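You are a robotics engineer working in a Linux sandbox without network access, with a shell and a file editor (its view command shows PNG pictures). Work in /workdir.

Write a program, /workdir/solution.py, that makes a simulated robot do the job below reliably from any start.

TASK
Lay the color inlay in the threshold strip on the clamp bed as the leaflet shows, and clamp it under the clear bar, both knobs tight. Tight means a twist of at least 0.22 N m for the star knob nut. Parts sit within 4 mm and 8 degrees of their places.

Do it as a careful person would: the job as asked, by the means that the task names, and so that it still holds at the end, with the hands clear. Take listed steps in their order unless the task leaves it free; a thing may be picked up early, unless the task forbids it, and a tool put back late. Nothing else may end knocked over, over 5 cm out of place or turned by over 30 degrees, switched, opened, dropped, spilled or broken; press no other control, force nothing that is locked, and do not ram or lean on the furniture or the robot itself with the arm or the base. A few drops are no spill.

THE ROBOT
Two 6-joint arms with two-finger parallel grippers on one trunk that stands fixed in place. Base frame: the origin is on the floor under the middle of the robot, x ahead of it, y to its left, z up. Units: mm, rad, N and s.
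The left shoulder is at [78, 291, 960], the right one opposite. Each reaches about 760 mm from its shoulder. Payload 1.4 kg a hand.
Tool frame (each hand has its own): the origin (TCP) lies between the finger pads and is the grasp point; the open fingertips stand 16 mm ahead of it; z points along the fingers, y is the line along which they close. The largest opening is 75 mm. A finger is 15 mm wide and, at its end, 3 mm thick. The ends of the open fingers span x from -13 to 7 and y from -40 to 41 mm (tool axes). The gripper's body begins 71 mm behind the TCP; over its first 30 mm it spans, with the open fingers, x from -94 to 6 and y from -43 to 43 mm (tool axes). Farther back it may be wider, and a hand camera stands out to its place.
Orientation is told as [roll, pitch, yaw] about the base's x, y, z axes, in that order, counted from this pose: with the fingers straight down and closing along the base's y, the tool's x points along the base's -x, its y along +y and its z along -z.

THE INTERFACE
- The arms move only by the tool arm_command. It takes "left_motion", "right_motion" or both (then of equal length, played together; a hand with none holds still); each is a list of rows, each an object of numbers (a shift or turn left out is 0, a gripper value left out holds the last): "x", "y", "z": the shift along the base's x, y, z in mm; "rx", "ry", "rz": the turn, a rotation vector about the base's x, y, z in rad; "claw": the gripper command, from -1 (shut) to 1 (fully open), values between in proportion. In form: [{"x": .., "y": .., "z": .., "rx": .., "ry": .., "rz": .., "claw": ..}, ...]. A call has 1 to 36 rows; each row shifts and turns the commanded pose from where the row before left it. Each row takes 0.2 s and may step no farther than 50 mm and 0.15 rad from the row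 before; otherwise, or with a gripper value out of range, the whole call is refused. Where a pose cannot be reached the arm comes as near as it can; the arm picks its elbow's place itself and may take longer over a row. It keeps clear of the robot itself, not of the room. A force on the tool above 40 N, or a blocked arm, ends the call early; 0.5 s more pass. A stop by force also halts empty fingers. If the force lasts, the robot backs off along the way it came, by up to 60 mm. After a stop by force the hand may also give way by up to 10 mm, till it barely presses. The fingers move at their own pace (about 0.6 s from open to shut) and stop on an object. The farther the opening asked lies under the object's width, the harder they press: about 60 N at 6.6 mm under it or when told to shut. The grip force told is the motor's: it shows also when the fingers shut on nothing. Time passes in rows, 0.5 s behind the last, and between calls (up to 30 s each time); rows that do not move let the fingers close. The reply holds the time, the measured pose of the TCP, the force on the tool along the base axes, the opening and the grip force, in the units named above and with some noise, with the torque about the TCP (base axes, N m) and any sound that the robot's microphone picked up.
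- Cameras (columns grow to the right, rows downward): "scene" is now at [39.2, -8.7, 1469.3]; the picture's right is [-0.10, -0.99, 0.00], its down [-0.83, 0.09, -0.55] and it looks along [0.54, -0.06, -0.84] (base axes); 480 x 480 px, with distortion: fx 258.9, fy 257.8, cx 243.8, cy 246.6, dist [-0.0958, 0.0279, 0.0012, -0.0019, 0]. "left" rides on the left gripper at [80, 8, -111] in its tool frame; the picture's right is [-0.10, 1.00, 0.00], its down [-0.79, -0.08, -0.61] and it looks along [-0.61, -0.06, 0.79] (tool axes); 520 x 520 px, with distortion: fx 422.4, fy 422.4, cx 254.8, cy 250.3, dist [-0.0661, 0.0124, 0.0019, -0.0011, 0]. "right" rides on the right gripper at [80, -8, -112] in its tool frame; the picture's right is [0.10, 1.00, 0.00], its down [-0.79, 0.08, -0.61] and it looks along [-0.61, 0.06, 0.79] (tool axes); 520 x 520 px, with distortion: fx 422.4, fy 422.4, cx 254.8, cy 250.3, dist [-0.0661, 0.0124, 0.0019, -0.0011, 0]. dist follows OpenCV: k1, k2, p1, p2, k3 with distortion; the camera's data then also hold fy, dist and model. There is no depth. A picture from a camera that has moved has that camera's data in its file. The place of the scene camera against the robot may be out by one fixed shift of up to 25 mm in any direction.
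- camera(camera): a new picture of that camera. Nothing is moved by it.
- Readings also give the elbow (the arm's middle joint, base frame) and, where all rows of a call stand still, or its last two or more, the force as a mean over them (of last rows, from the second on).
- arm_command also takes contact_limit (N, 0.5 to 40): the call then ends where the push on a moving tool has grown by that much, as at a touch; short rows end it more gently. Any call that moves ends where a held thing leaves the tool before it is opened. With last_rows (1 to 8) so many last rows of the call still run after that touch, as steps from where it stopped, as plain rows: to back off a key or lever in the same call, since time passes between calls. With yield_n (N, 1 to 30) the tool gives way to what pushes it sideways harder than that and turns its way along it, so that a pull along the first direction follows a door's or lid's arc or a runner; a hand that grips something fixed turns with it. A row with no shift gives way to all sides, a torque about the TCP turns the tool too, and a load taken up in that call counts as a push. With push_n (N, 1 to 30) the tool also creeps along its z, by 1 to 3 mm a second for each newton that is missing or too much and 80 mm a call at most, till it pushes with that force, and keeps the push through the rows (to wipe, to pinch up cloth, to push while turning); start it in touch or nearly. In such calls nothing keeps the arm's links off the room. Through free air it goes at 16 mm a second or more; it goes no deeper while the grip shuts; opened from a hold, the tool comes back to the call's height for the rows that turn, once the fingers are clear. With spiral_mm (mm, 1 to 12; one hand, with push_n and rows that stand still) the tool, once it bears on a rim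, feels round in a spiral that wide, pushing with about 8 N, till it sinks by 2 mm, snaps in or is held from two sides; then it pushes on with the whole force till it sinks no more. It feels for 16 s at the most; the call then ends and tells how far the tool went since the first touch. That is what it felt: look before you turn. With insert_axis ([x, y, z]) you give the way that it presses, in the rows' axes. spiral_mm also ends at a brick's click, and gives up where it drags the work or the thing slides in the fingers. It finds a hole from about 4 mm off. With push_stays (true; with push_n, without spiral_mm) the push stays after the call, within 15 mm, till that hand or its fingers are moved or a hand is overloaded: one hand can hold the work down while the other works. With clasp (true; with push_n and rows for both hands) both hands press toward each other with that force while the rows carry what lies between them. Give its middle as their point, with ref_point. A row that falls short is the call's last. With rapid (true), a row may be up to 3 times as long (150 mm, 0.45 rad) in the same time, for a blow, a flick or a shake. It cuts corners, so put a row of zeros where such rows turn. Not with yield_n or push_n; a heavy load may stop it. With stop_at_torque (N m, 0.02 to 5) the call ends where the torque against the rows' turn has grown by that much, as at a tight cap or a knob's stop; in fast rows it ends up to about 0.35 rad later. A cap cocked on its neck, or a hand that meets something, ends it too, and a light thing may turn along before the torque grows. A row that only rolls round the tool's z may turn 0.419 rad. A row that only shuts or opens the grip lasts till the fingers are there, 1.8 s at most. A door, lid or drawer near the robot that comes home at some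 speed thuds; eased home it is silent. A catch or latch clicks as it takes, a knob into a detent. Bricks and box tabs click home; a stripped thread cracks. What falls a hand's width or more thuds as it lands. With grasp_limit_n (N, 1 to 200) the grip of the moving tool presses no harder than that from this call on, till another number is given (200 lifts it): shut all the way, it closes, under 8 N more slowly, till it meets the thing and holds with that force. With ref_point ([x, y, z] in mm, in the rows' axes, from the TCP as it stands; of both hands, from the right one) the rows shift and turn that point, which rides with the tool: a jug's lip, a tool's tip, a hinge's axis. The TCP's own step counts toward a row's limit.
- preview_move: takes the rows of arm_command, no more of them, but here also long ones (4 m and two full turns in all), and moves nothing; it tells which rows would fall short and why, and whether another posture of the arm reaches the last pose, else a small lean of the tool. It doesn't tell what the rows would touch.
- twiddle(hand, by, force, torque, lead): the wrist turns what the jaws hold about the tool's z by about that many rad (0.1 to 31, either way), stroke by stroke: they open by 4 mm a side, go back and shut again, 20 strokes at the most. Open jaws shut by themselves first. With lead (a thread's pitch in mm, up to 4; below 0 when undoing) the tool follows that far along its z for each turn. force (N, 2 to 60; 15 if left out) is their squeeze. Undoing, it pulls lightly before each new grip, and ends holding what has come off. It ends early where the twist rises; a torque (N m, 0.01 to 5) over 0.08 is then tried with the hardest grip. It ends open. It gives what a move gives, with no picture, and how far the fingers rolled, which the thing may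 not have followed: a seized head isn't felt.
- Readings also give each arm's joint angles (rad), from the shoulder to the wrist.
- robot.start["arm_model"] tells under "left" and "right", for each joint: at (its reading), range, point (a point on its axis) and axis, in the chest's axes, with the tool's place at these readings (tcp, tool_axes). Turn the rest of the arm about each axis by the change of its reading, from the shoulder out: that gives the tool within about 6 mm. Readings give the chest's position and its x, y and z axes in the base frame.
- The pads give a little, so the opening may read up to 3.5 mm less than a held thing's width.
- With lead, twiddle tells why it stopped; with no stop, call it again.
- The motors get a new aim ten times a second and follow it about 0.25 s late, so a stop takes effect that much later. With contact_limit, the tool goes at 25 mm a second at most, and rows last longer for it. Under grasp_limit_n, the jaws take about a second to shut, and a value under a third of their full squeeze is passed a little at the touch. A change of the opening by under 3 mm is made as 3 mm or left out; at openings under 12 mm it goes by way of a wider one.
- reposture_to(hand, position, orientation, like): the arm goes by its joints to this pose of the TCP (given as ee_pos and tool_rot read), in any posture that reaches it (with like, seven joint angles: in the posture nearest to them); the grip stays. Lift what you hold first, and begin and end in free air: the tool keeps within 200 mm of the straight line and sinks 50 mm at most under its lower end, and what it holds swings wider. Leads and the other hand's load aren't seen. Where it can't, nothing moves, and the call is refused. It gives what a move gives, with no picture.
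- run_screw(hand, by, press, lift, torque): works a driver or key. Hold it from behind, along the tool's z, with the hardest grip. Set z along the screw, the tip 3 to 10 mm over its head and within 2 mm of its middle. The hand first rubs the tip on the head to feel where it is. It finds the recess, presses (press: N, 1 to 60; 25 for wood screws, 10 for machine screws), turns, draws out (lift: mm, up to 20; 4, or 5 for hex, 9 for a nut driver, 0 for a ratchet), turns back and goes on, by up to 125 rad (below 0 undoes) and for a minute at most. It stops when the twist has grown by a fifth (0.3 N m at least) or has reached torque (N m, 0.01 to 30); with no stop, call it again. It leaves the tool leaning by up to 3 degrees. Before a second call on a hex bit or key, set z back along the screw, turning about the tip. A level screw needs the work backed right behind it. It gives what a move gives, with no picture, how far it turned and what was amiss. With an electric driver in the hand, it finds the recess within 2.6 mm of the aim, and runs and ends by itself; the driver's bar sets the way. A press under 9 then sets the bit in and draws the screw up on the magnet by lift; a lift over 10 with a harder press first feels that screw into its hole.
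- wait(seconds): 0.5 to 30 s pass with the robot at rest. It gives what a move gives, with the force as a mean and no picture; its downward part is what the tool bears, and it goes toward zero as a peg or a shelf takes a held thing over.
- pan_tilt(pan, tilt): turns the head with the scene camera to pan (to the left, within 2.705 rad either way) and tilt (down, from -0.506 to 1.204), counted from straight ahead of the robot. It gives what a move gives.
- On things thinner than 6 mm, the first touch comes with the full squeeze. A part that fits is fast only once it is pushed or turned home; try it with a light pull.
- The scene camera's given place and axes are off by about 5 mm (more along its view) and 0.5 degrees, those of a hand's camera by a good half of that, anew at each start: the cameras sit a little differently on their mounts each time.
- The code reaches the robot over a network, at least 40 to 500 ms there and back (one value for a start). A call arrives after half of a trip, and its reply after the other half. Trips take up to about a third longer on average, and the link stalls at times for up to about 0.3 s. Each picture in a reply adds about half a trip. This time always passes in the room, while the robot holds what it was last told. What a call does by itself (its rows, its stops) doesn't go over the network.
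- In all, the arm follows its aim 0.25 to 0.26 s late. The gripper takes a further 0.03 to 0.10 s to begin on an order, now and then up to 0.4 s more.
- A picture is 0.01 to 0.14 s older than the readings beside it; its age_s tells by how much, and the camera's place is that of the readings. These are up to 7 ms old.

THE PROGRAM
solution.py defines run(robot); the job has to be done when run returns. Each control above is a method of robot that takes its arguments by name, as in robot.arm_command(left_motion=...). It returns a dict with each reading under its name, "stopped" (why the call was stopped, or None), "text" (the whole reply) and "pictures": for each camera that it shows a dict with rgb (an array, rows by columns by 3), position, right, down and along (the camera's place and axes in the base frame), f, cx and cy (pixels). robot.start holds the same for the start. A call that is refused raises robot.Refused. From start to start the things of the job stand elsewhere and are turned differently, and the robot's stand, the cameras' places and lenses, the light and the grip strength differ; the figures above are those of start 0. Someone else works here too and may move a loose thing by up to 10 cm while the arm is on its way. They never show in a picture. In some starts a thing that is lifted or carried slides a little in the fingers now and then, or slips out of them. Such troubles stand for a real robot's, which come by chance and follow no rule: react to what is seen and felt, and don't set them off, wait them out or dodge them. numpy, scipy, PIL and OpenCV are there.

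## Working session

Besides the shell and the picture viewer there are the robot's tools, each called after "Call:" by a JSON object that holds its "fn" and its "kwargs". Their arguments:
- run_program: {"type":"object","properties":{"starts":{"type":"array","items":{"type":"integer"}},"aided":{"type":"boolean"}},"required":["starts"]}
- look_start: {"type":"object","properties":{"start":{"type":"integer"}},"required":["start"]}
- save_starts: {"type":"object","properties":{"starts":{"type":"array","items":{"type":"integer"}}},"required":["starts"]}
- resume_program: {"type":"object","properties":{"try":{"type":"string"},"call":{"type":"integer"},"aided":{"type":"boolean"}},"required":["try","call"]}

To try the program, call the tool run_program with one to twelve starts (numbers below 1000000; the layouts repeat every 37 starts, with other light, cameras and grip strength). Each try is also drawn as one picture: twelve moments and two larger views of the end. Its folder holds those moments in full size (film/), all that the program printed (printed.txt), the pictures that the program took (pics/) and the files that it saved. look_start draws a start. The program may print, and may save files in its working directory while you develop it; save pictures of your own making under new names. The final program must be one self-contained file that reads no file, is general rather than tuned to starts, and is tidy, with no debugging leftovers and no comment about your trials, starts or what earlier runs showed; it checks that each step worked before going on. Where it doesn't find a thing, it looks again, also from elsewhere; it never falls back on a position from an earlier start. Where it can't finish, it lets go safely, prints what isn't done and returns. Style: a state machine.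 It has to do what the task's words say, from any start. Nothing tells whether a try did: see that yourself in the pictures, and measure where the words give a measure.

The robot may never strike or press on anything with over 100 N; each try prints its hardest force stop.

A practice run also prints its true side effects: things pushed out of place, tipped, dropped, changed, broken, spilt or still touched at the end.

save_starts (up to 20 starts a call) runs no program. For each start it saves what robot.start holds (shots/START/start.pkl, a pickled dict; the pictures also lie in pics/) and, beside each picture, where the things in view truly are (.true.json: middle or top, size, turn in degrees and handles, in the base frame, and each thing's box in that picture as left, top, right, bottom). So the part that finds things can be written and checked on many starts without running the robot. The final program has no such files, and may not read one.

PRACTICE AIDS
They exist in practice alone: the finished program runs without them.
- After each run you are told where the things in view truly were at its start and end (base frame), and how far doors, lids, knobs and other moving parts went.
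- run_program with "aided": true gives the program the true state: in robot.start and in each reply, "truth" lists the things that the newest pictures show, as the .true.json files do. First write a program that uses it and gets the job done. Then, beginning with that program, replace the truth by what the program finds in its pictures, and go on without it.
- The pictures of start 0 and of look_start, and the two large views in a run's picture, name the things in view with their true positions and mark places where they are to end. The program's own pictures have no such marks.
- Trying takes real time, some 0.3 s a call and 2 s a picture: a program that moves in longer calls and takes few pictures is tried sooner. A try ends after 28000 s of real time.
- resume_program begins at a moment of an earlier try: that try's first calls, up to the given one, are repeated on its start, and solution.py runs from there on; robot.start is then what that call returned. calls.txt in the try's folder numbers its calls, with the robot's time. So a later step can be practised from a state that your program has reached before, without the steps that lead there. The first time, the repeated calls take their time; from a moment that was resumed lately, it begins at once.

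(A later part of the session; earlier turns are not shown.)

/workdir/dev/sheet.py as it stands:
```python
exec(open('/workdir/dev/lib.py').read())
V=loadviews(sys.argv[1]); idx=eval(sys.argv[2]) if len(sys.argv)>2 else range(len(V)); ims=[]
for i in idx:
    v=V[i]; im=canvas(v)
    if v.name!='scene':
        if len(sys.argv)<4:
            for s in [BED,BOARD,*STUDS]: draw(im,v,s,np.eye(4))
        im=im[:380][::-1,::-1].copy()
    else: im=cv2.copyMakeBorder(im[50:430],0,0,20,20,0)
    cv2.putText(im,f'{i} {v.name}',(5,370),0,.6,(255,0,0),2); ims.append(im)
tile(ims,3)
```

View /tmp/m.png

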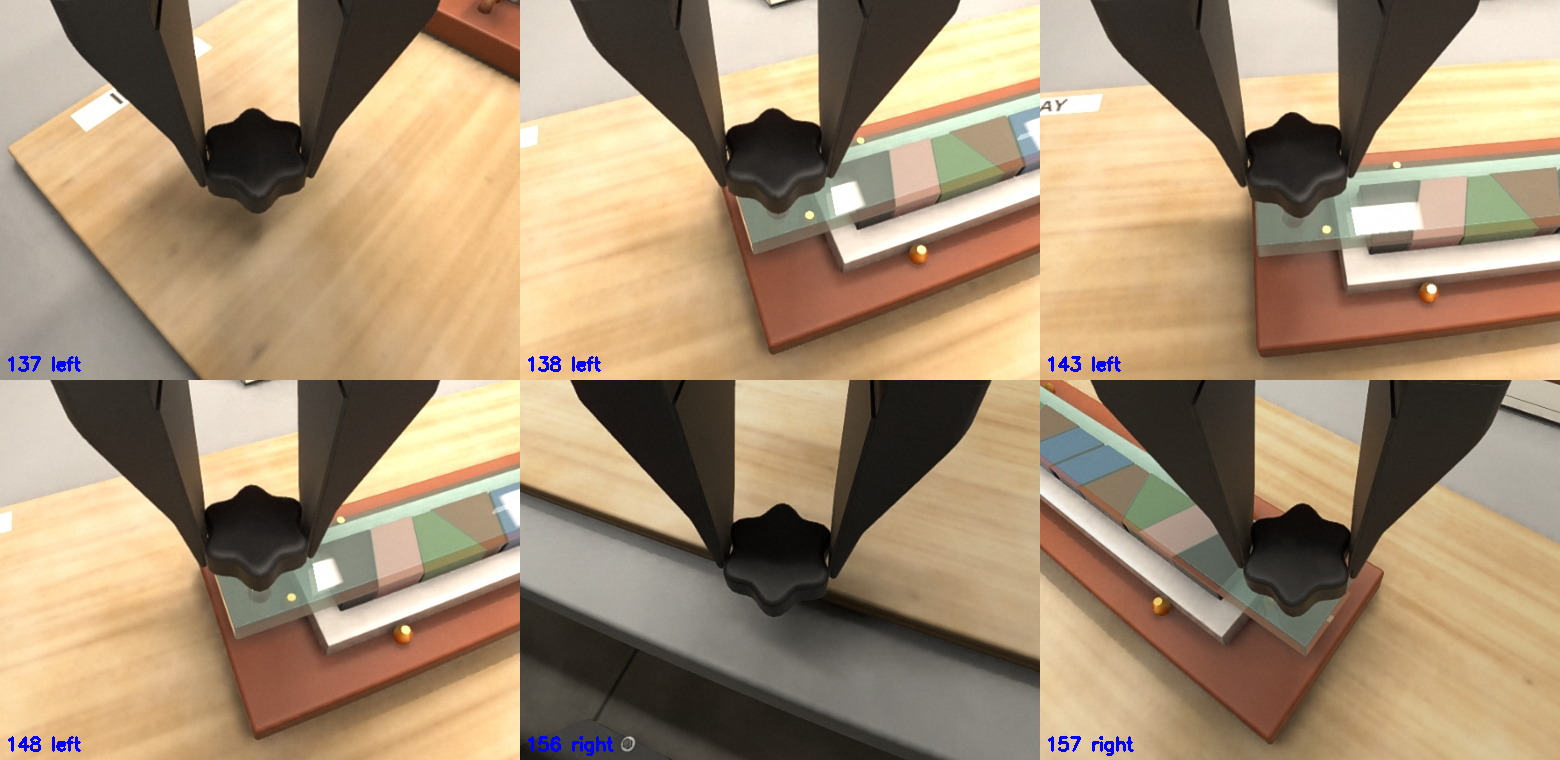

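```bash
cd /workdir && grep -v '^     move' runs/037_start10/dbg.txt | awk '/STATE FIND .*green piece., 0/{f=1} f' | head -75 | cut -c1-170
```

```text
STATE FIND ('green piece', 0) call 239 t=509 cpu=41 rss=1164
STATE TAKE ('green piece', 0) call 239 t=509 cpu=41 rss=1164
plan green piece left 5.02 y47 l-42 r0 [ 31.7 291.8  22.5] 41.6
look 58 left (1.0, 44) at [ 33.8 295.2  70.3] moved [-0.  -0.1 -0.1 -0.1  0.1 -0. ]
  found green piece 9.32 [ 37.  297.8   6.2] 46.51 0.01
plan green piece left 5.02 y47 l-42 r0 [ 31.7 292.3  22.6] 41.6
     press [ 0.1 -0.  -0.1  0.1  0.1 -0. ]
  at grip [ 0.3 -0.   0.3  0.1  0.1  0.1]
  closed 29.2 [ 1.4  0.   1.3  0.1 -0.2  0. ]
look 59 left (1.0, 28) at [ 32.  292.2  49.5] moved [-0.3 -0.7 -1.3 -0.1  0.1 -0.1]
  held 1.0 26 moved [ 0.6 -0.9 -0.7 -0.3  1.7  0.3] opening 29.2
  laying cost 2.94
STATE LAY ('green piece', 0) call 250 t=532 cpu=42 rss=1164
  gap 7.25 3.0 8.17 [ 23.2   1.  126.9]
look 60 left (0.95, 253) at [-0.7 59.5 71.5] moved [-1.3  0.9  0.1  0.   0.3  0. ]
  inlay 0.83 153 [-0.2  0.3  0.5  0.   0.  -0. ]
  held 1.0 26 moved [ 0.4 -0.1 -0.2  0.1  1.   0.4] opening 29.2
     press [ 0.9 -0.4  2.  -0.1  0.  -0.2]
     press [-0.7 -1.3  0.6 -0.4  0.1 -0.2]
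     press [-1.5 -1.1 -0.6  0.2  0.4 -0.2]
     press [-0.6  4.5  0.   0.6  0.4  0.3]
look 61 left (0.91, 246) at [ 0.7 68.2 57. ] moved [-0.3 -0.2  0.2  0.1  0.2  0. ]
  inlay 0.94 168 [-0.4  0.1  0.5  0.   0.  -0.1]
  set -0.19 [-0.2  0.8  3.9]
STATE CHECK ('green piece', 0) call 269 t=571 cpu=43 rss=1164
look 62 left (0.98, 295) at [  4.8  67.5 107.1] moved [ 0.2  1.4 -0.   0.1  0.2  0.2]
  inlay 0.86 223 [-0.3  0.5  0.5 -0.   0.  -0.1]
  lies 0.26 9 riding 0.72 28 True slide 4.86
look 63 left (0.94, 187) at [-14.6  64.2  99. ] moved [ 0.7 -0.9  0.8  0.  -0.1 -0. ]
  inlay 0.76 320 [-0.1 -0.9 -0.  -0.  -0.1  0.1]
  lies 0.36 15 riding 0.71 30 True slide 5.0
look 64 left (0.87, 156) at [-25.7  34.2  93.2] moved [ 1.8 -1.4  2.3 -0.1 -0.2 -0.2]
  inlay 0.77 189 [-0.2 -0.5  0.2  0.1 -0.   0. ]
  lies 0.26 9 riding 1.0 34 True slide 5.08
SETBACK the green piece does not lie in its place
STATE RECOVER ('green piece', 0) call 274 t=582 cpu=45 rss=1164
SETBACK the left arm does not reach there
STATE RECOVER ('green piece', 0) call 278 t=587 cpu=45 rss=1164
SETBACK the left arm does not reach there
STATE RECOVER ('green piece', 0) call 282 t=591 cpu=45 rss=1164
STATE CHOOSE ('green piece', 0) call 289 t=600 cpu=45 rss=1164
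STATE FIND ('green piece', 0) call 289 t=600 cpu=45 rss=1164
look 65 left (0.96, 425) at [-125.8   64.7  232.2] moved [ 0.3 -1.   0.3 -0.  -0.1 -0.1]
look 66 left (0.93, 272) at [-229.3  108.3  251.5] moved [-0.3 -0.1 -0.4  0.1  0.1 -0.1]
look 67 left (0.99, 209) at [-38.9 201.9 219.6] moved [-0.4 -0.4  0.1 -0.  -0.  -0. ]
look 68 right (0.97, 230) at [ -60.5 -130.6  212.5] moved [-0.   0.2 -0.1  0.1 -0.  -0. ]
look 69 left (1.0, 175) at [-143.3  270.3  254.7] moved [ 0.1  0.   0.1 -0.   0.   0. ]
look 70 right (1.0, 226) at [-157.  -197.2  248.5] moved [-0.4  0.9  0.8 -0.  -0.   0.2]
look 71 left (1.0, 57) at [-58.9 410.4 239.7] moved [ 0.4  0.1  0.3 -0.  -0.1  0. ]
look 72 left (1.0, 75) at [ -5.1  38.5 167.7] moved [ 0.1 -0.1  0.3 -0.  -0.1  0. ]
look 73 right (1.0, 149) at [ -87.9 -328.6  232.1] moved [-0.1 -0.2  0.2  0.  -0.  -0. ]
look 74 right (0.9, 269) at [-285.3 -165.7  248.2] moved [ 0.1  0.3  0.5 -0.1  0.1 -0. ]
look 75 left (0.91, 145) at [-243.3  370.9  263.5] moved [ 1.3  0.4 -0.   0.1 -0.1  0. ]
look 76 right (1.0, 80) at [   7.1 -275.5  188.8] moved [-0.2 -0.3  0.1  0.  -0.  -0.1]
look 77 right (0.96, 190) at [-272.6 -318.2  247.1] moved [ 0.  -0.5 -0.2 -0.  -0.  -0.1]
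look 78 left (0.85, 74) at [-193.2  482.5  253.9] moved [-0.1  1.4 -0.1  0.1  0.   0.1]
look 79 left (1.0, 41) at [ 27.9 351.3 196.6] moved [-0.  -0.1 -0.  -0.   0.  -0. ]
look 80 right (1.0, 145) at [-183.  -436.5  248.2] moved [-0.  -0.3  0.5  0.   0.   0.1]
look 81 right (1.0, 46) at [ -19.4 -433.8  213.8] moved [ 0.  -0.1  0.   0.  -0.  -0. ]
look 82 left (0.96, 348) at [-32.9 125.2 160.5] moved [-0.4  0.4  0.2 -0.   0.   0.1]
look 83 left (0.96, 307) at [-69.3 193.2 164.4] moved [0.2 0.7 0.  0.1 0.  0. ]
look 84 right (0.98, 322) at [ -61.7 -131.2  153.9] moved [ 0.3 -0.6  0.2 -0.  -0.  -0.1]
  found green piece 15.91 [ 3.1 58.  37.7] -86.67 8.84
STATE TAKE ('green piece', 0) call 340 t=722 cpu=62 rss=1228
plan green piece left 2.16 y93 l30 r-9 [-0.  59.9 56.9] 41.6
look 85 left (0.98, 120) at [ -2.8  63.8 103.3] moved [-0.1  0.4 -0.1 -0.  -0.1  0. ]
  found green piece 18.46 [ 2.6 57.9 38.3] -87.15 0.66
plan green piece left 2.29 y93 l36 r-1 [ 2.5 56.8 55.7] 41.6
     press [ 0.3 -0.2  1.  -0.1 -0.2  0.1]
  at grip [ 0.8 -0.5  1.4 -0.1 -0.2  0.1]
  closed 29.6 [-0.6 -0.2 -0.8 -0.2  0.   0.1]
look 86 left (1.0, 80) at [ 1.1 56.7 79.5] moved [ 0.2  0.2 -0.4  0.  -0.1  0. ]
  held 0.9 18 moved [-0.4  0.7  0.2 -0.1  0.   1.3] opening 29.6
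  laying cost 2.01
STATE LAY ('green piece', 0) call 351 t=749 cpu=66 rss=1228
```

```bash
cd /workdir && grep -v '^     move' runs/037_start0/dbg.txt | awk '/STATE FIND .*bar., 0/{f=1} f' | head -130 | cut -c1-190
```

```text
STATE FIND ('bar', 0) call 651 t=1404 cpu=84 rss=1205
STATE FETCH ('bar', 0) call 651 t=1404 cpu=84 rss=1205
clasp inf
tow 9.99 right y-90 l0 r55 [180.1 -62.3  12.6] y-90 l0 r45 [155.2 -62.3  23. ]
look 120 right (1.0, 18) at [131.7 -59.1  52.1] moved [0. 0. 0. 0. 0. 0.]
  way 2 1.0 151 0.67 [153.  -33.4  -2.9] 9.04
     press [-0.6 -0.5 -1.5 -0.1  0.3  0. ]
  towed [ -3.1  -5.1 -10.9  -0.7   1.1  -0.3]
STATE FIND ('bar', 0) call 661 t=1440 cpu=87 rss=1205
look 121 right (0.97, 189) at [-38.9 -34.4 191.7] moved [ 0.4  0.2  0.2  0.  -0.1  0. ]
slab bar 1.57 1.66 [141. -36.]
  way 0 1.0 254 0.09 [133.9 -32.7   0.2] 0.04
  way 2 0.52 131 0.92 [140.2 -33.6  -1.8] 14.44
STATE FETCH ('bar', 0) call 663 t=1444 cpu=88 rss=1205
clasp 3.13 [-123.3    0.     3.3] 12.04 ['y0 l0 r-40', 'y180 l0 r42']
look 122 left (0.97, 78) at [ 69.8 144.1  66.7] moved [ 1.3  0.3  1.1 -0.1 -0.1  0. ]
look 123 right (1.0, 28) at [ 107.3 -214.4   65.9] moved [ 0.9 -0.   0.8  0.  -0.1 -0. ]
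  way 0 0.83 75 0.12 [133.5 -33.    0.2] 0.04
  way 2 0.4 36 0.43 [130.7 -34.5   1.5] 21.18
     press [-0.8  1.  -0.2  0.2  0.3  0.1]
     press [-0.5 -1.7 -0.7  0.1 -0.1 -0.1]
look 124 left (0.88, 22) at [103.3 148.7  16. ] moved [0. 0. 0. 0. 0. 0.]
look 125 right (1.0, 7) at [ 145.7 -217.3   15.3] moved [0. 0. 0. 0. 0. 0.]
  way 0 0.99 94 1.03 [133.1 -32.8  -0.8] 0.08
  way 2 0.13 12 0.22 [129.4 -32.9   2.6] 22.55
  clasp [-0.5 -2.9  3.5 -1.2  0.2 -0.8] [-0.8  5.3  1.4  1.  -0.1  1.1]
  clasp [-3.3 -2.5 -7.3 -0.7  0.9 -0.8] [-6.2  5.6 -9.   0.6  1.4  0.9]
  clasp [-3.8 -2.4 -5.3 -0.4  1.3 -0.8] [-4.4  6.3 -7.5  0.5  1.4  0.9]
  clasp [-3.5 -3.4 -5.3 -0.3  0.7 -0.6] [-1.5  3.5 -3.2  0.4  0.8  0.8]
  clasp [-3.3 -2.1 -3.1 -0.5  0.7 -0.4] [-1.2  2.5 -0.1  0.6  0.2  0.7]
  clasp [-3.1 -1.5  1.6 -0.6  0.4 -0.4] [-0.4  3.4  1.   0.6  0.2  0.7]
  clasp [-3.5  7.3 -1.7 -0.4  0.1 -0.4] [ 1.3 -5.2  1.3  0.3 -0.3  0.5]
STATE FIND ('bar', 0) call 687 t=1513 cpu=91 rss=1205
look 126 right (0.96, 280) at [-230.9   -4.8  251.4] moved [-0.2  0.4 -0.5 -0.   0.1  0. ]
slab bar 1.09 1.57 [-123.    0.]
  way 0 1.0 254 0.19 [-123.5    0.2   -0.2] 0.02
STATE TAKE ('bar', 0) call 690 t=1525 cpu=91 rss=1205
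plan bar right 1.52 y-90 l36 r0 [-123.5    1.4   23.2] 46.0
look 127 right (1.0, 71) at [-124.     4.1   71. ] moved [-0.1  0.   0.1  0.   0.   0. ]
  way 0 1.0 115 0.06 [-123.7    0.2    0.1] 0.0
plan bar right 1.55 y-90 l36 r0 [-123.7    1.3   23.4] 46.0
     press [-1.1 -0.4 -0.  -0.3  0.5  0. ]
  at grip [-1.2 -0.3  0.2 -0.2  0.6  0.1]
  closed 33.3 [-0.3 -0.3 -0.  -0.3  0.4  0. ]
look 128 right (1.0, 84) at [-126.3   -0.7   54. ] moved [-0.2 -0.3 -0.3 -0.   0.  -0. ]
  held 0.91 42 moved [ 0.5 -0.8 -0.5  0.  -0.  -0.1] opening 33.3
  laying cost 1.31
STATE LAY ('bar', 0) call 700 t=1548 cpu=95 rss=1205
look 129 right (0.93, 114) at [ 2.  -0.1 97.2] moved [-0.   0.1 -0.1 -0.  -0.   0. ]
look 130 left (0.99, 163) at [-46.7 165.6 156.4] moved [ 0.1 -0.1  0.1 -0.   0.   0. ]
  held 0.89 178 moved [-0.6 -0.6 -0.1  0.1 -0.1  0.4] opening 33.3
look 131 right (0.92, 113) at [ 0.7  0.  86.4] moved [ 0.  -0.4 -0.2 -0.   0.  -0. ]
look 132 left (0.91, 191) at [-46.6 165.5 156.3] moved [ 0.2 -0.2 -0.1 -0.   0.   0. ]
  held 0.94 189 moved [-0.2  0.4  0.   0.3 -0.   0. ] opening 33.3
  over [ 0.2 -1.4 22.3 -0.4  0.2  0.3]
     press [-0.4 -0.5 -3.7 -0.2  0.2  0.1]
  ends [ 149.4    0.7    7.9 -150.6    0.3    9.2]
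look 133 right (0.94, 89) at [ 0.2  0.9 68.9] moved [-0.5  1.1  0.5  0.  -0.1  0.1]
look 134 left (0.89, 162) at [-46.8 165.3 156.2] moved [-0.  -0.4 -0.1 -0.   0.  -0. ]
  held 0.82 167 moved [-1.1  0.1 -0.5  0.1 -0.4 -0.1] opening 33.3
  ends [ 147.9    0.7    0.4 -152.    -0.7    8.9]
STATE CHECK ('bar', 0) call 719 t=1582 cpu=98 rss=1205
look 135 right (0.98, 138) at [ -15.4 -129.5  127.2] moved [-0.3  0.6  0.1  0.   0.   0. ]
look 136 left (0.96, 217) at [-31.  177.8 128.3] moved [-0.2  0.   0.1  0.  -0.   0. ]
  bar 0.58 148 [ 1.9  3.5  7.3 -4.2  3.3 17.8]
SETBACK the bar does not lie in its place
STATE RECOVER ('bar', 0) call 725 t=1601 cpu=99 rss=1205
STATE CHOOSE ('bar', 0) call 727 t=1604 cpu=99 rss=1205
STATE FIND ('bar', 0) call 727 t=1604 cpu=99 rss=1205
STATE TAKE ('bar', 0) call 727 t=1604 cpu=99 rss=1205
plan bar right 2.12 y-89 l42 r0 [-1.4 14.5 76.4] 46.0
look 137 right (0.97, 170) at [ -0.   13.2 124.1] moved [ 0.2 -0.1  0.2  0.  -0.1  0. ]
  way 0 0.0 0 0.0 [-1.1  3.2  0. ] 0.0
  propped 0.98 125 [-0.8 11.3 40.5] 1.15
plan bar right 2.28 y-90 l42 r-1 [-0.3 22.6 63.2] 46.0
     press [ 0.6 -0.2  5.2  0.  -0.1  0.1]
     press [ 0.7  0.   5.2 -0.   0.3  0.1]
     press [ 2.   0.6  6.3  0.1 -0.6  0.1]
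  at grip [ 2.   0.6  5.3  0.1 -0.6  0.1]
  closed 33.0 [ 1.3  0.6  5.4  0.2 -0.4  0.1]
look 138 right (0.98, 130) at [-0.6 22.4 95.5] moved [ 0.1  0.1 -0.1 -0.  -0.1  0. ]
  held 0.75 40 moved [ 2.6  0.4 -1.8 -0.3  0.4  0.8] opening 33.0
  laying cost 1.05
STATE LAY ('bar', 0) call 741 t=1638 cpu=104 rss=1205
   STOPPED stopped in row 3 (right hand): the held thing left the tool; the commanded pose is now the measured one
SETBACK a move was stopped in row 3 (right hand): the held thing left the tool; the commanded pose is now the measured one
STATE RECOVER ('bar', 0) call 742 t=1640 cpu=104 rss=1205
STATE CHOOSE ('bar', 0) call 744 t=1642 cpu=104 rss=1205
STATE FIND ('bar', 0) call 744 t=1642 cpu=104 rss=1205
look 139 right (0.9, 451) at [-124.4   -6.4  232. ] moved [-0.   0.1 -0.3 -0.1  0.   0. ]
slab bar 1.29 1.7 [3. 0.]
  way 0 0.0 0 0.0 [ 3. -0.  0.] 0.0
  propped 0.88 221 [-22.5  -4.   40.3] 5.73
STATE TAKE ('bar', 0) call 746 t=1647 cpu=105 rss=1205
plan bar right 1.51 y-80 l36 r6 [-25.   -3.2  63.5] 46.0
look 140 right (0.99, 116) at [-31.3  -0.9 111.8] moved [-0.2  0.1  0.2  0.  -0.1  0.1]
  way 0 1.0 19 0.0 [-17.7  -3.2   0. ] 0.0
  propped 0.86 103 [-23.8   6.8  30.3] 6.37
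SETBACK no grip on the bar is in reach
STATE RECOVER ('bar', 0) call 748 t=1654 cpu=110 rss=1205
STATE CHOOSE ('bar', 0) call 750 t=1660 cpu=110 rss=1205
STATE FIND ('bar', 0) call 750 t=1660 cpu=110 rss=1205
STATE TAKE ('bar', 0) call 750 t=1660 cpu=110 rss=1205
SETBACK no grip on the bar is in reach
STATE RECOVER ('bar', 0) call 750 t=1660 cpu=112 rss=1205
STATE CHOOSE ('bar', 0) call 752 t=1664 cpu=112 rss=1205
STATE FIND ('bar', 0) call 752 t=1664 cpu=112 rss=1205
STATE TAKE ('bar', 0) call 752 t=1664 cpu=112 rss=1205
SETBACK no grip on the bar is in reach
STATE RECOVER ('bar', 0) call 752 t=1664 cpu=114 rss=1205
STATE CHOOSE ('bar', 0) call 754 t=1669 cpu=114 rss=1205
STATE FIND ('bar', 0) call 754 t=1669 cpu=114 rss=1205
STATE TAKE ('bar', 0) call 754 t=1669 cpu=114 rss=1205
SETBACK no grip on the bar is in reach
STATE RECOVER ('bar', 0) call 754 t=1669 cpu=116 rss=1205
STATE CHOOSE ('bar', 0) call 756 t=1673 cpu=116 rss=1205
STATE FIND ('bar', 0) call 756 t=1673 cpu=116 rss=1205
STATE TAKE ('bar', 0) call 756 t=1673 cpu=116 rss=1205
SETBACK no grip on the bar is in reach
STATE RECOVER ('bar', 0) call 756 t=1673 cpu=118 rss=1205
STATE CHOOSE ('bar', 0) call 758 t=1678 cpu=118 rss=1205
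STATE FIND ('bar', 0) call 758 t=1678 cpu=118 rss=1205
STATE TAKE ('bar', 0) call 758 t=1678 cpu=118 rss=1205
SETBACK no grip on the bar is in reach
STATE RECOVER ('bar', 0) call 758 t=1678 cpu=120 rss=1205
STATE CHOOSE ('bar', 0) call 760 t=1682 cpu=120 rss=1205
STATE FIND ('bar', 0) call 760 t=1682 cpu=120 rss=1205
STATE TAKE ('bar', 0) call 760 t=1682 cpu=120 rss=1205
SETBACK no grip on the bar is in reach
STATE RECOVER ('bar', 0) call 760 t=1682 cpu=123 rss=1205
```

```bash
cd /workdir && python3 dev/sheet.py runs/037_start0 "[133,134,135,136,137,138,139,140]" plain
```

```text
(no output)
```

View /tmp/m.png

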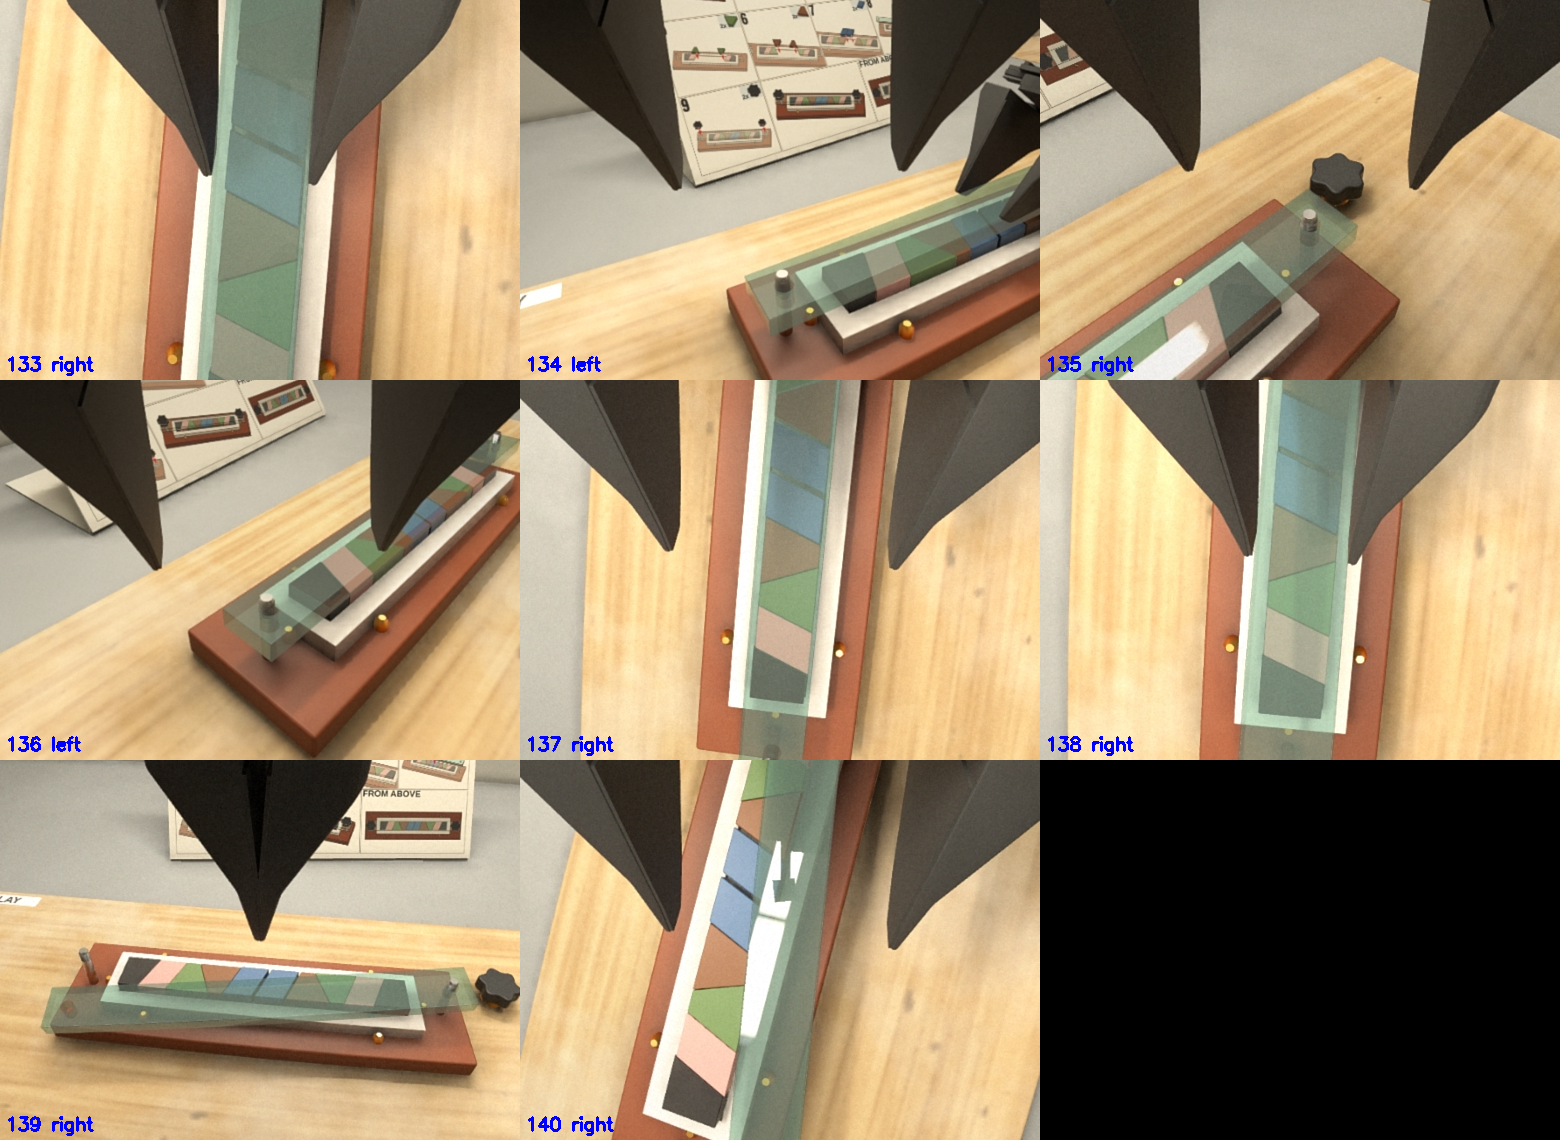

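```bash
cd /workdir && for s in 13 14; do echo "=== $s"; grep -v '^     move' runs/037_start$s/dbg.txt | awk '/STATE LAY .*bar., 0/{f=1} /STATE FIND .*knob/{f=0} f' | grep -v "^look" | head -150 | cut -c1-150; done
```

```text
=== 13
STATE LAY ('bar', 0) call 482 t=1075 cpu=78 rss=1169
  held 0.97 257 moved [-5.2 -0.1 -2.7 -0.  -0.2  0.2] opening 33.5
  held 0.94 269 moved [ 0.2  0.1  0.4  0.   0.1 -0. ] opening 33.5
  over [-1.4 -0.7 24.3 -0.4 -0.  -0.4]
     press [-1.4 -0.1  6.5 -0.1  0.2 -0. ]
  ends [ 149.8    1.4   18.5 -150.2    1.6   18.9]
  held 0.95 276 moved [-0.1  0.   0.4  0.   0.1 -0. ] opening 33.5
  over [-0.6  1.1 24.1  0.1  0.2  0.4]
     press [-0.5  0.3  6.1  0.   0.1  0. ]
  ends [ 150.3    0.5   18.4 -149.7    0.5   18.2]
  held 0.92 264 moved [ 0.1 -0.   0.   0.   0.1 -0. ] opening 33.5
  over [ 0.1  0.6 25.8  0.3 -0.1  0. ]
     press [ 1.2  0.6  6.1  0.2 -0.4  0. ]
  ends [ 150.6   -1.3   18.8 -149.3   -1.4   17.8]
  held 0.93 264 moved [-0.4 -0.1  0.2  0.  -0.  -0. ] opening 33.5
  over [ 1.6  1.2 27.2  0.1 -0.2 -0.1]
     press [-0.9  0.6  5.4  0.2 -0.   0. ]
  ends [ 152.7    1.    18.2 -147.3    0.7   17. ]
  held 0.95 275 moved [ 0.5  0.1 -0.1  0.   0.  -0. ] opening 33.5
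  over [-1.7  1.7 24.5  0.1  0.4  0.5]
     press [ 0.8  0.2  6.3  0.2 -0.5  0. ]
  ends [ 148.3   -0.9   19.1 -151.7   -1.1   17.9]
  held 0.95 267 moved [ 0.2 -0.1 -0.5  0.  -0.  -0. ] opening 33.5
  over [ 3.8 -2.4 26.3 -0.2 -0.2 -0.2]
     press [ 0.7  0.3  6.5  0.1 -0.2  0.1]
  ends [ 150.3   -2.5   19.  -149.7   -3.    18.3]
  held 0.95 272 moved [-0.2  0.   0.2  0.   0.  -0.1] opening 33.5
  over [-2.6  0.4 24.3  0.2  0.2  0. ]
     press [ 1.3  0.2  6.7  0.2 -0.3  0.1]
  ends [ 150.3    0.8   19.5 -149.7    0.4   18.3]
SETBACK the bar does not go down in its place
STATE RECOVER ('bar', 0) call 538 t=1162 cpu=81 rss=1169
     press [ 0.4  0.3 -0.5  0.  -0.1 -0.1]
stage 0.28 y-90 l30 r0 [-122.3 -176.7   21.8] 0.0
     press [ 0.5  0.8  0.5  0.3  0.2 -0.2]
  way 0 0.93 100 0.06 [-122.3 -179.2    0. ] 0.02
STATE CHOOSE ('bar', 0) call 551 t=1187 cpu=82 rss=1169
STATE FIND ('bar', 0) call 551 t=1187 cpu=82 rss=1169
STATE TAKE ('bar', 0) call 551 t=1187 cpu=82 rss=1169
plan bar right 0.02 y89 l0 r0 [-122.3 -180.5   22.8] 46.0
  way 0 1.0 141 0.07 [-122.2 -179.2    0.1] 0.02
plan bar right 0.03 y89 l0 r0 [-122.2 -180.5   22.9] 46.0
     press [-0.  -0.4  1.  -0.1 -0.1  0. ]
  at grip [ 0.7 -0.3  1.2 -0.1 -0.3  0.1]
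  closed 33.3 [ 0.2 -0.3  1.2 -0.1 -0.2  0.1]
  held 1.0 72 moved [ 0.  -0.2 -0.6 -0.   0.  -0.1] opening 33.3
  laying cost 0.0
STATE LAY ('bar', 0) call 563 t=1224 cpu=86 rss=1169
  held 0.99 147 moved [-7.1 -0.   0.  -0.   0.   0.1] opening 33.3
  held 0.92 138 moved [-0.5 -0.1  3.8  0.  -0.2 -0.3] opening 33.3
  over [-3.6  0.6 20.4  0.2  0.4  0.3]
     press [-0.8  0.  -2.4 -0.   0.1  0.1]
  ends [ 150.     1.1    9.7 -150.     0.6    9.9]
  held 0.99 154 moved [ 1.3  0.2 -3.6 -0.   0.2  0.2] opening 33.3
  ends [ 150.     0.5    0.6 -150.     1.     1.1]
STATE CHECK ('bar', 0) call 583 t=1261 cpu=88 rss=1169
  bar 0.87 303 [-0.7  1.3 -0.9 -1.2  1.3  0.6]
STATE CHOOSE ('bar', 0) call 589 t=1278 cpu=89 rss=1169
=== 14
STATE LAY ('bar', 0) call 492 t=1038 cpu=71 rss=849
  held 0.93 162 moved [ 2.3  0.1 -1.2  0.   1.4  0.1] opening 33.2
  held 1.0 177 moved [ 0.1 -0.   0.5  0.  -1.  -0.1] opening 33.2
  over [-0.1 -0.1 23.7  0.8 -0.1  0. ]
     press [-0.8 -1.2 -4.  -0.1  0.3 -0.1]
  ends [ 148.7    0.8    7.9 -151.3    1.1    8.6]
  held 0.98 178 moved [-0.5  0.   0.1  0.  -0.3 -0. ] opening 33.2
  ends [ 148.8   -0.6    4.4 -151.2    0.7    4.4]
STATE CHECK ('bar', 0) call 509 t=1065 cpu=73 rss=849
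  bar 0.87 305 [-0.9 -0.5  3.4 -0.7 -0.5  3.5]
SETBACK the bar does not lie in its place
STATE RECOVER ('bar', 0) call 515 t=1081 cpu=74 rss=849
STATE CHOOSE ('bar', 0) call 517 t=1084 cpu=74 rss=849
STATE FIND ('bar', 0) call 517 t=1084 cpu=74 rss=849
STATE TAKE ('bar', 0) call 517 t=1084 cpu=74 rss=849
plan bar right 0.26 y90 l-12 r0 [-0.9 -3.6 68.2] 46.0
  way 0 0.0 0 0.0 [-0.9 -0.5  0. ] 0.0
  propped 0.98 159 [ 0.1 -2.6 44.7] 3.74
plan bar right 0.27 y90 l-12 r-4 [-1.4 -5.7 68.3] 46.0
     press [-1.5  0.1 -1.9 -0.1  0.  -0.1]
     press [-0.   0.1 -0.4 -0.1 -0.1  0.3]
  at grip [ 1.2  1.2  2.   0.2 -0.5  0.3]
  closed 33.1 [-0.2  0.8  1.2  0.1 -0.1  0.3]
  held 1.0 102 moved [ 0.3 -0.1  1.   0.1 -0.1 -0. ] opening 33.1
  laying cost 0.17
STATE LAY ('bar', 0) call 530 t=1112 cpu=78 rss=849
  held 0.98 176 moved [-0.8  0.2 -1.1 -0.   1.5  0. ] opening 33.1
  held 0.99 179 moved [ 1.2 -0.2  1.4  0.  -1.  -0.1] opening 33.1
  over [ 0.3 -0.4 22.2  0.7  0.1  0. ]
     press [-1.3 -1.3 -4.9 -0.4  0.4  0.1]
  ends [ 151.5   -1.2    8.3 -148.5   -1.7    6.4]
  held 0.99 184 moved [ 0.2  0.  -0.1  0.  -0.4 -0. ] opening 33.1
  ends [ 151.1   -0.6    0.7 -148.9   -0.9    1.3]
STATE CHECK ('bar', 0) call 550 t=1142 cpu=80 rss=849
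  bar 0.79 284 [-0.6 -0.6  1.  -0.9 -0.6  4.5]
SETBACK the bar does not lie in its place
STATE RECOVER ('bar', 0) call 556 t=1157 cpu=81 rss=849
STATE CHOOSE ('bar', 0) call 558 t=1160 cpu=81 rss=849
STATE FIND ('bar', 0) call 558 t=1160 cpu=81 rss=849
STATE TAKE ('bar', 0) call 558 t=1160 cpu=81 rss=849
plan bar right 0.5 y90 l-12 r0 [ -0.9 -23.7  67.3] 46.0
  way 0 0.0 0 0.0 [-0.8 -0.6  0. ] 0.0
  propped 0.97 173 [-0.5  2.3 40.7] 0.04
plan bar right 0.53 y90 l-12 r0 [ -0.5 -20.8  64.4] 46.0
     press [-0.8 -0.4 -0.2  0.   0.1 -0. ]
  at grip [-0.8 -0.3 -0.   0.   0.1 -0. ]
  closed 33.2 [ 0.1 -0.3  0.2 -0.  -0.1 -0. ]
  held 0.94 90 moved [-0.3 -0.3 -1.   0.  -0.1  0.2] opening 33.2
  laying cost 0.04
STATE LAY ('bar', 0) call 572 t=1190 cpu=86 rss=849
  held 0.99 160 moved [ 3.5 -0.   0.2 -0.   0.  -0.1] opening 33.2
  held 0.99 164 moved [ 0.   0.  -1.1  0.   0.   0.1] opening 33.2
  over [ 1.8  0.6 28.7  0.4 -0.4  0. ]
     press [-0.6  0.3 -2.4 -0.2  0.2 -0.2]
  ends [ 149.8   -1.    10.2 -150.2   -0.1    9.3]
  held 1.0 168 moved [-0.8  0.1  0.4 -0.1  0.  -0.1] opening 33.2
  ends [ 148.8    1.     9.3 -151.2    0.8    9.1]
STATE CHECK ('bar', 0) call 592 t=1221 cpu=88 rss=849
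  bar 0.8 285 [-1.  -1.2  1.1 -0.7 -1.2  3.8]
SETBACK the bar does not lie in its place
STATE RECOVER ('bar', 0) call 598 t=1236 cpu=89 rss=849
STATE CHOOSE ('bar', 0) call 600 t=1239 cpu=89 rss=849
STATE FIND ('bar', 0) call 600 t=1239 cpu=89 rss=849
STATE TAKE ('bar', 0) call 600 t=1239 cpu=89 rss=849
plan bar right 0.94 y90 l-6 r0 [ -0.9 -43.2  66.5] 46.0
  way 0 0.0 0 0.0 [-0.9 -1.3  0. ] 0.0
  propped 0.99 158 [ 0.   3.9 40.3] 3.28
plan bar right 1.0 y90 l-6 r-3 [ -1.4 -38.   63.6] 46.0
     press [ 0.2  0.1 -0.5 -0.1  0.   0.3]
  at grip [ 0.3  0.   0.2 -0.1  0.   0.3]
  closed 33.4 [ 0.2  0.1  0.1 -0.1 -0.1  0.3]
  held 1.0 78 moved [-0.2 -0.4 -1.1  0.   0.1 -0. ] opening 33.4
  laying cost 0.01
STATE LAY ('bar', 0) call 611 t=1265 cpu=93 rss=849
  held 0.94 110 moved [37.6 -0.2 -6.  -0.   1.1 -0.3] opening 33.4
  held 0.93 139 moved [ 0.6  0.4  1.9  0.  -0.5  0.3] opening 33.4
  over [-0.8 -2.6 22.3  0.4 -0.  -0.6]
     press [ 0.9  1.9 -0.4  0.4 -0.4  0.1]
  ends [ 148.     1.4   10.8 -152.     0.8   12.8]
  held 0.81 119 moved [-0.4 -0.6 -2.2 -0.  -0.8 -0.4] opening 33.2
  ends [ 145.1    7.     7.  -154.7    4.    17.4]
  held 0.83 118 moved [-0.   1.  -0.8 -0.  -0.2  0.5] opening 33.2
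  over [-2.6 -0.5 22.6  0.1  0.4 -0.4]
     press [ 0.8  1.4  0.2  0.3 -0.5  0.1]
  ends [ 148.5    1.3   11.7 -151.5    0.6   13.2]
  held 0.7 97 moved [-0.  -1.1  0.1 -0.  -0.9 -0.5] opening 33.2
  ends [ 146.6    7.1    8.8 -153.2    3.4   17. ]
  held 0.88 119 moved [-0.1  1.3 -1.9  0.  -0.3  0.5] opening 33.2
  over [-2.  -0.6 26.2  0.5  0.3 -0.2]
     press [-0.2  0.8  3.   0.3 -0.   0.1]
  ends [ 149.1    0.    14.5 -150.9   -0.4   15.8]
  held 0.72 101 moved [ 0.2 -0.2  1.5  0.  -0.2  0.1] opening 33.2
  ends [ 148.2    2.3   11.6 -151.8    2.6   15.2]
  held 0.86 116 moved [-0.8  0.6 -4.6 -0.   0.5  0.1] opening 33.2
  over [-0.7  0.5 26.9 -0.8  0.4 -0.2]
     press [-0.9  0.2  6.1  0.  -0.1 -0.3]
  ends [ 147.8   -1.6   18.2 -152.2   -0.2   18.4]
  held 0.89 118 moved [ 0.1 -0.2  0.6  0.  -0.1  0. ] opening 33.2
  over [-2.1  1.5 24.6  0.3  0.1  0.2]
     press [ 0.1 -0.2  5.2  0.  -0.2  0.1]
  ends [ 152.2    0.5   17.3 -147.8   -0.1   17.5]
  held 0.67 94 moved [ 0.3 -1.2  1.6 -0.1 -0.1 -0.3] opening 33.2
  over [ 4.9 -0.8 24.1 -0.1  0.   0.3]
     press [ 0.1 -0.   3.5  0.2 -0.1 -0.1]
  ends [ 150.     1.9   15.3 -150.     2.2   16.2]
  held 0.89 119 moved [-0.   1.1  0.1  0.  -0.5  0.2] opening 33.2
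  over [-2.6  0.6 24.1  0.5  0.  -0. ]
     press [ 0.   0.3  3.6  0.1 -0.2 -0.1]
  ends [ 149.6   -2.3   15.4 -150.4   -1.5   16.2]
  held 0.73 99 moved [ 0.  -1.9  0.6 -0.  -0.8 -0.6] opening 33.2
  ends [ 147.7    6.1   12.2 -152.2    3.5   18.5]
SETBACK the bar does not go down in its place
STATE RECOVER ('bar', 0) call 683 t=1372 cpu=98 rss=849
     press [-0.5 -0.4  4.1  0.1 -0.1 -0.1]
stage 1.26 y90 l-3 r0 [-123.2  -48.    18.8] 0.0
   TEXT ['right hand out of reach, approached as far as the arm can: row 3 (row 3: the arm would meet the other arm; short by 31.0 mm and 0.017 rad)']
SETBACK a move was cut short
STATE RECOVER ('bar', 0) call 687 t=1381 cpu=98 rss=849
   TEXT ['right hand out of reach, approached as far as the arm can: row 9 (row 9: the arm would meet the other arm; short by 3.0 mm and 0.0 rad)']
SETBACK a move was cut short
STATE RECOVER ('bar', 0) call 690 t=1385 cpu=98 rss=849
     press [  0.4  -0.1 -21.9   0.3  -0.3  -0.1]
     press [  0.7   0.5 -19.9  -0.   -0.1   0.1]
STATE CHOOSE ('bar', 0) call 699 t=1402 cpu=98 rss=849
STATE FIND ('bar', 0) call 699 t=1402 cpu=98 rss=849
STATE TAKE ('bar', 0) call 699 t=1402 cpu=98 rss=849
plan bar right 0.26 y90 l-12 r-1 [-19.8  -2.5  78.5] 46.0
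  way 0 0.0 0 0.0 [-19.4   0.6   0. ] 0.0
  propped 0.22 26 [-19.9  76.5  10.1] 3.0
SETBACK the bar is not where it was
STATE RECOVER ('bar', 0) call 702 t=1409 cpu=101 rss=849
STATE CHOOSE ('bar', 0) call 704 t=1412 cpu=101 rss=849
STATE FIND ('bar', 0) call 704 t=1412 cpu=101 rss=849
slab bar 1.86 1.57 [-57.  27.]
  way 0 0.86 125 0.01 [-57.   30.6   0. ] 0.0
STATE TAKE ('bar', 0) call 707 t=1422 cpu=102 rss=849
SETBACK no grip on the bar is in reach
STATE RECOVER ('bar', 0) call 707 t=1422 cpu=104 rss=849
STATE CHOOSE ('bar', 0) call 709 t=1427 cpu=104 rss=849
STATE FIND ('bar', 0) call 709 t=1427 cpu=104 rss=849
STATE TAKE ('bar', 0) call 709 t=1427 cpu=104 rss=849
SETBACK no grip on the bar is in reach
STATE RECOVER ('bar', 0) call 709 t=1427 cpu=106 rss=849
STATE RETIRE ('bar', 0) call 711 t=1431 cpu=106 rss=849
```

```bash
cd /workdir && ls runs/037_start14 | head -20; for s in 13 14; do grep -v '^     move' runs/037_start$s/dbg.txt | awk '/STATE LAY .*bar., 0/{f=1} f' | grep -E "^look|STATE|held|bar " | head -42 | cut -c1-110; done
```

```text
calls.txt
dbg.txt
film
film.png
pics
printed.txt
snaps.pkl
solution.py
trace.pkl
views.pkl
STATE LAY ('bar', 0) call 482 t=1075 cpu=78 rss=1169
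look 96 right (0.99, 96) at [ 3.  -6.5 92.8] moved [-0.  -0.2 -1.4 -0.   0.  -0.1]
look 97 left (0.95, 378) at [  1.  179.9 169.2] moved [0.5 0.5 0.  0.1 0.  0.1]
  held 0.97 257 moved [-5.2 -0.1 -2.7 -0.  -0.2  0.2] opening 33.5
look 98 right (0.98, 108) at [-1.7  2.8 87. ] moved [ 0.   0.1 -1.  -0.  -0.   0. ]
look 99 left (0.93, 361) at [  1.  179.7 169. ] moved [ 0.4  0.3 -0.2  0.   0.   0.1]
  held 0.94 269 moved [ 0.2  0.1  0.4  0.   0.1 -0. ] opening 33.5
look 100 right (0.96, 108) at [-0.9  4.3 87.2] moved [-0.3  0.6 -0.8 -0.   0.   0.1]
look 101 left (0.94, 364) at [  0.9 179.4 168.9] moved [ 0.2 -0.  -0.3  0.   0.1  0. ]
  held 0.95 276 moved [-0.1  0.   0.4  0.   0.1 -0. ] opening 33.5
look 102 right (0.97, 114) at [-0.2  3.7 88.9] moved [-0.1  0.5 -0.6 -0.  -0.   0. ]
look 103 left (0.94, 367) at [  0.7 179.1 168.8] moved [ 0.  -0.3 -0.4  0.   0.1 -0. ]
  held 0.92 264 moved [ 0.1 -0.   0.   0.   0.1 -0. ] opening 33.5
look 104 right (0.97, 112) at [ 1.3  4.6 90.6] moved [-0.1  0.8 -0.7  0.  -0.   0.1]
look 105 left (0.96, 374) at [  0.6 178.9 168.6] moved [-0.  -0.5 -0.4  0.   0.1 -0. ]
  held 0.93 264 moved [-0.4 -0.1  0.2  0.  -0.  -0. ] opening 33.5
look 106 right (0.96, 106) at [-1.9  4.7 87.6] moved [-0.4  0.8 -0.2  0.  -0.   0.1]
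look 107 left (0.95, 366) at [  0.5 178.8 168.5] moved [-0.2 -0.5 -0.5  0.   0.1 -0.1]
  held 0.95 275 moved [ 0.5  0.1 -0.1  0.   0.  -0. ] opening 33.5
look 108 right (0.99, 107) at [ 3.4  0.9 88.9] moved [ 0.2 -0.3 -0.4  0.  -0.  -0.1]
look 109 left (0.94, 369) at [  0.2 178.7 168.6] moved [-0.4 -0.6 -0.4  0.1  0.1 -0.1]
  held 0.95 267 moved [ 0.2 -0.1 -0.5  0.  -0.  -0. ] opening 33.5
look 110 right (0.99, 109) at [-2.8  3.6 87.2] moved [ 0.1 -0.2 -0.2  0.  -0.  -0. ]
look 111 left (0.95, 363) at [ -0.  178.6 167.8] moved [-0.6 -0.7 -1.1  0.2  0.1 -0.3]
  held 0.95 272 moved [-0.2  0.   0.2  0.   0.  -0.1] opening 33.5
SETBACK the bar does not go down in its place
STATE RECOVER ('bar', 0) call 538 t=1162 cpu=81 rss=1169
look 112 right (0.96, 80) at [-114.2 -177.6   49.2] moved [ 1.5 -0.1  0.3  0.  -0.2 -0.1]
look 113 right (0.97, 75) at [-121.5 -176.4   60.4] moved [ 0.5  0.1  0.3  0.  -0.  -0. ]
STATE CHOOSE ('bar', 0) call 551 t=1187 cpu=82 rss=1169
STATE FIND ('bar', 0) call 551 t=1187 cpu=82 rss=1169
STATE TAKE ('bar', 0) call 551 t=1187 cpu=82 rss=1169
plan bar right 0.02 y89 l0 r0 [-122.3 -180.5   22.8] 46.0
look 114 right (0.96, 53) at [-121.4 -181.6   68.5] moved [-0.3 -0.2  0.4 -0.   0.   0. ]
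plan bar right 0.03 y89 l0 r0 [-122.2 -180.5   22.9] 46.0
look 115 right (0.97, 71) at [-122.8 -181.4   58.1] moved [-0.3 -0.3  0.  -0.   0.1 -0. ]
  held 1.0 72 moved [ 0.  -0.2 -0.6 -0.   0.  -0.1] opening 33.3
STATE LAY ('bar', 0) call 563 t=1224 cpu=86 rss=1169
look 116 right (1.0, 102) at [ 1.  -3.4 97.6] moved [0.2 0.4 0.2 0.1 0.  0.1]
look 117 left (0.89, 134) at [ 20.2 194.1 161.1] moved [ 1.6 -0.5  1.6 -0.1  0.2 -0. ]
  held 0.99 147 moved [-7.1 -0.   0.  -0.   0.   0.1] opening 33.3
look 118 right (0.98, 96) at [-3.6 -8.6 88.7] moved [-0.5  0.3 -0.1  0.3  0.3  0.2]
STATE LAY ('bar', 0) call 492 t=1038 cpu=71 rss=849
look 100 right (1.0, 127) at [ -2.6   0.3 100.4] moved [ 0.   0.   0.4  0.1  0.  -0. ]
look 101 left (0.96, 146) at [ 17.9 192.6 159. ] moved [ 0.8 -0.5  1.  -0.2 -0.1  0. ]
  held 0.93 162 moved [ 2.3  0.1 -1.2  0.   1.4  0.1] opening 33.2
look 102 right (1.0, 122) at [-0.3  0.1 89.4] moved [-0.2  0.2 -0.   0.   0.   0.1]
look 103 left (0.97, 148) at [ 17.9 192.5 159. ] moved [ 0.3 -0.2  0.4 -0.1 -0.1  0. ]
  held 1.0 177 moved [ 0.1 -0.   0.5  0.  -1.  -0.1] opening 33.2
look 104 right (1.0, 108) at [-0.1 -1.  70.1] moved [-0.1 -0.   0.5  0.1  0.  -0. ]
look 105 left (0.96, 158) at [ 17.8 192.3 159.1] moved [ 0.1 -0.3  0.4 -0.1 -0.  -0. ]
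  held 0.98 178 moved [-0.5  0.   0.1  0.  -0.3 -0. ] opening 33.2
STATE CHECK ('bar', 0) call 509 t=1065 cpu=73 rss=849
look 106 right (0.97, 361) at [  -1.5 -179.   128.3] moved [ 0.4  0.3 -0.1 -0.   0.   0.1]
look 107 left (0.97, 272) at [-14.4 174.5 132.3] moved [ 0.1  0.4 -0.   0.  -0.1  0.1]
  bar 0.87 305 [-0.9 -0.5  3.4 -0.7 -0.5  3.5]
SETBACK the bar does not lie in its place
STATE RECOVER ('bar', 0) call 515 t=1081 cpu=74 rss=849
STATE CHOOSE ('bar', 0) call 517 t=1084 cpu=74 rss=849
STATE FIND ('bar', 0) call 517 t=1084 cpu=74 rss=849
STATE TAKE ('bar', 0) call 517 t=1084 cpu=74 rss=849
plan bar right 0.26 y90 l-12 r0 [-0.9 -3.6 68.2] 46.0
look 108 right (0.97, 200) at [ -1.   -7.7 115.1] moved [ 0.3 -0.6  0.2 -0.  -0.  -0. ]
plan bar right 0.27 y90 l-12 r-4 [-1.4 -5.7 68.3] 46.0
look 109 right (1.0, 128) at [-4.9 -5.5 99.7] moved [-0.2  0.3 -0.1  0.1  0.1  0.1]
  held 1.0 102 moved [ 0.3 -0.1  1.   0.1 -0.1 -0. ] opening 33.1
STATE LAY ('bar', 0) call 530 t=1112 cpu=78 rss=849
look 110 right (1.0, 131) at [ -1.   -1.9 100.8] moved [-0.1 -0.   0.1  0.   0.   0. ]
look 111 left (0.98, 149) at [ 16.9 192.2 158.7] moved [ 0.1 -0.1  0.3 -0.  -0.   0. ]
  held 0.98 176 moved [-0.8  0.2 -1.1 -0.   1.5  0. ] opening 33.1
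look 112 right (1.0, 122) at [ 0.1 -2.8 89.4] moved [-0.2  0.2  0.1  0.1  0.   0.1]
look 113 left (0.98, 150) at [ 16.9 192.1 158.9] moved [ 0.1 -0.1  0.4 -0.1 -0.   0. ]
  held 0.99 179 moved [ 1.2 -0.2  1.4  0.  -1.  -0.1] opening 33.1
look 114 right (0.96, 107) at [-0.9 -2.8 68.3] moved [ 0.2 -0.2  0.2  0.1  0.  -0. ]
look 115 left (0.94, 157) at [ 16.9 191.8 159. ] moved [ 0.1 -0.4  0.5 -0.1 -0.1  0. ]
  held 0.99 184 moved [ 0.2  0.  -0.1  0.  -0.4 -0. ] opening 33.1
STATE CHECK ('bar', 0) call 550 t=1142 cpu=80 rss=849
look 116 right (0.97, 360) at [  -3.5 -178.9  128. ] moved [ 0.4  0.1  0.2 -0.  -0.   0. ]
look 117 left (0.97, 272) at [-14.5 174.6 133.6] moved [ 0.4  0.6  0.1  0.  -0.1  0.1]
  bar 0.79 284 [-0.6 -0.6  1.  -0.9 -0.6  4.5]
SETBACK the bar does not lie in its place
STATE RECOVER ('bar', 0) call 556 t=1157 cpu=81 rss=849
STATE CHOOSE ('bar', 0) call 558 t=1160 cpu=81 rss=849
STATE FIND ('bar', 0) call 558 t=1160 cpu=81 rss=849
```

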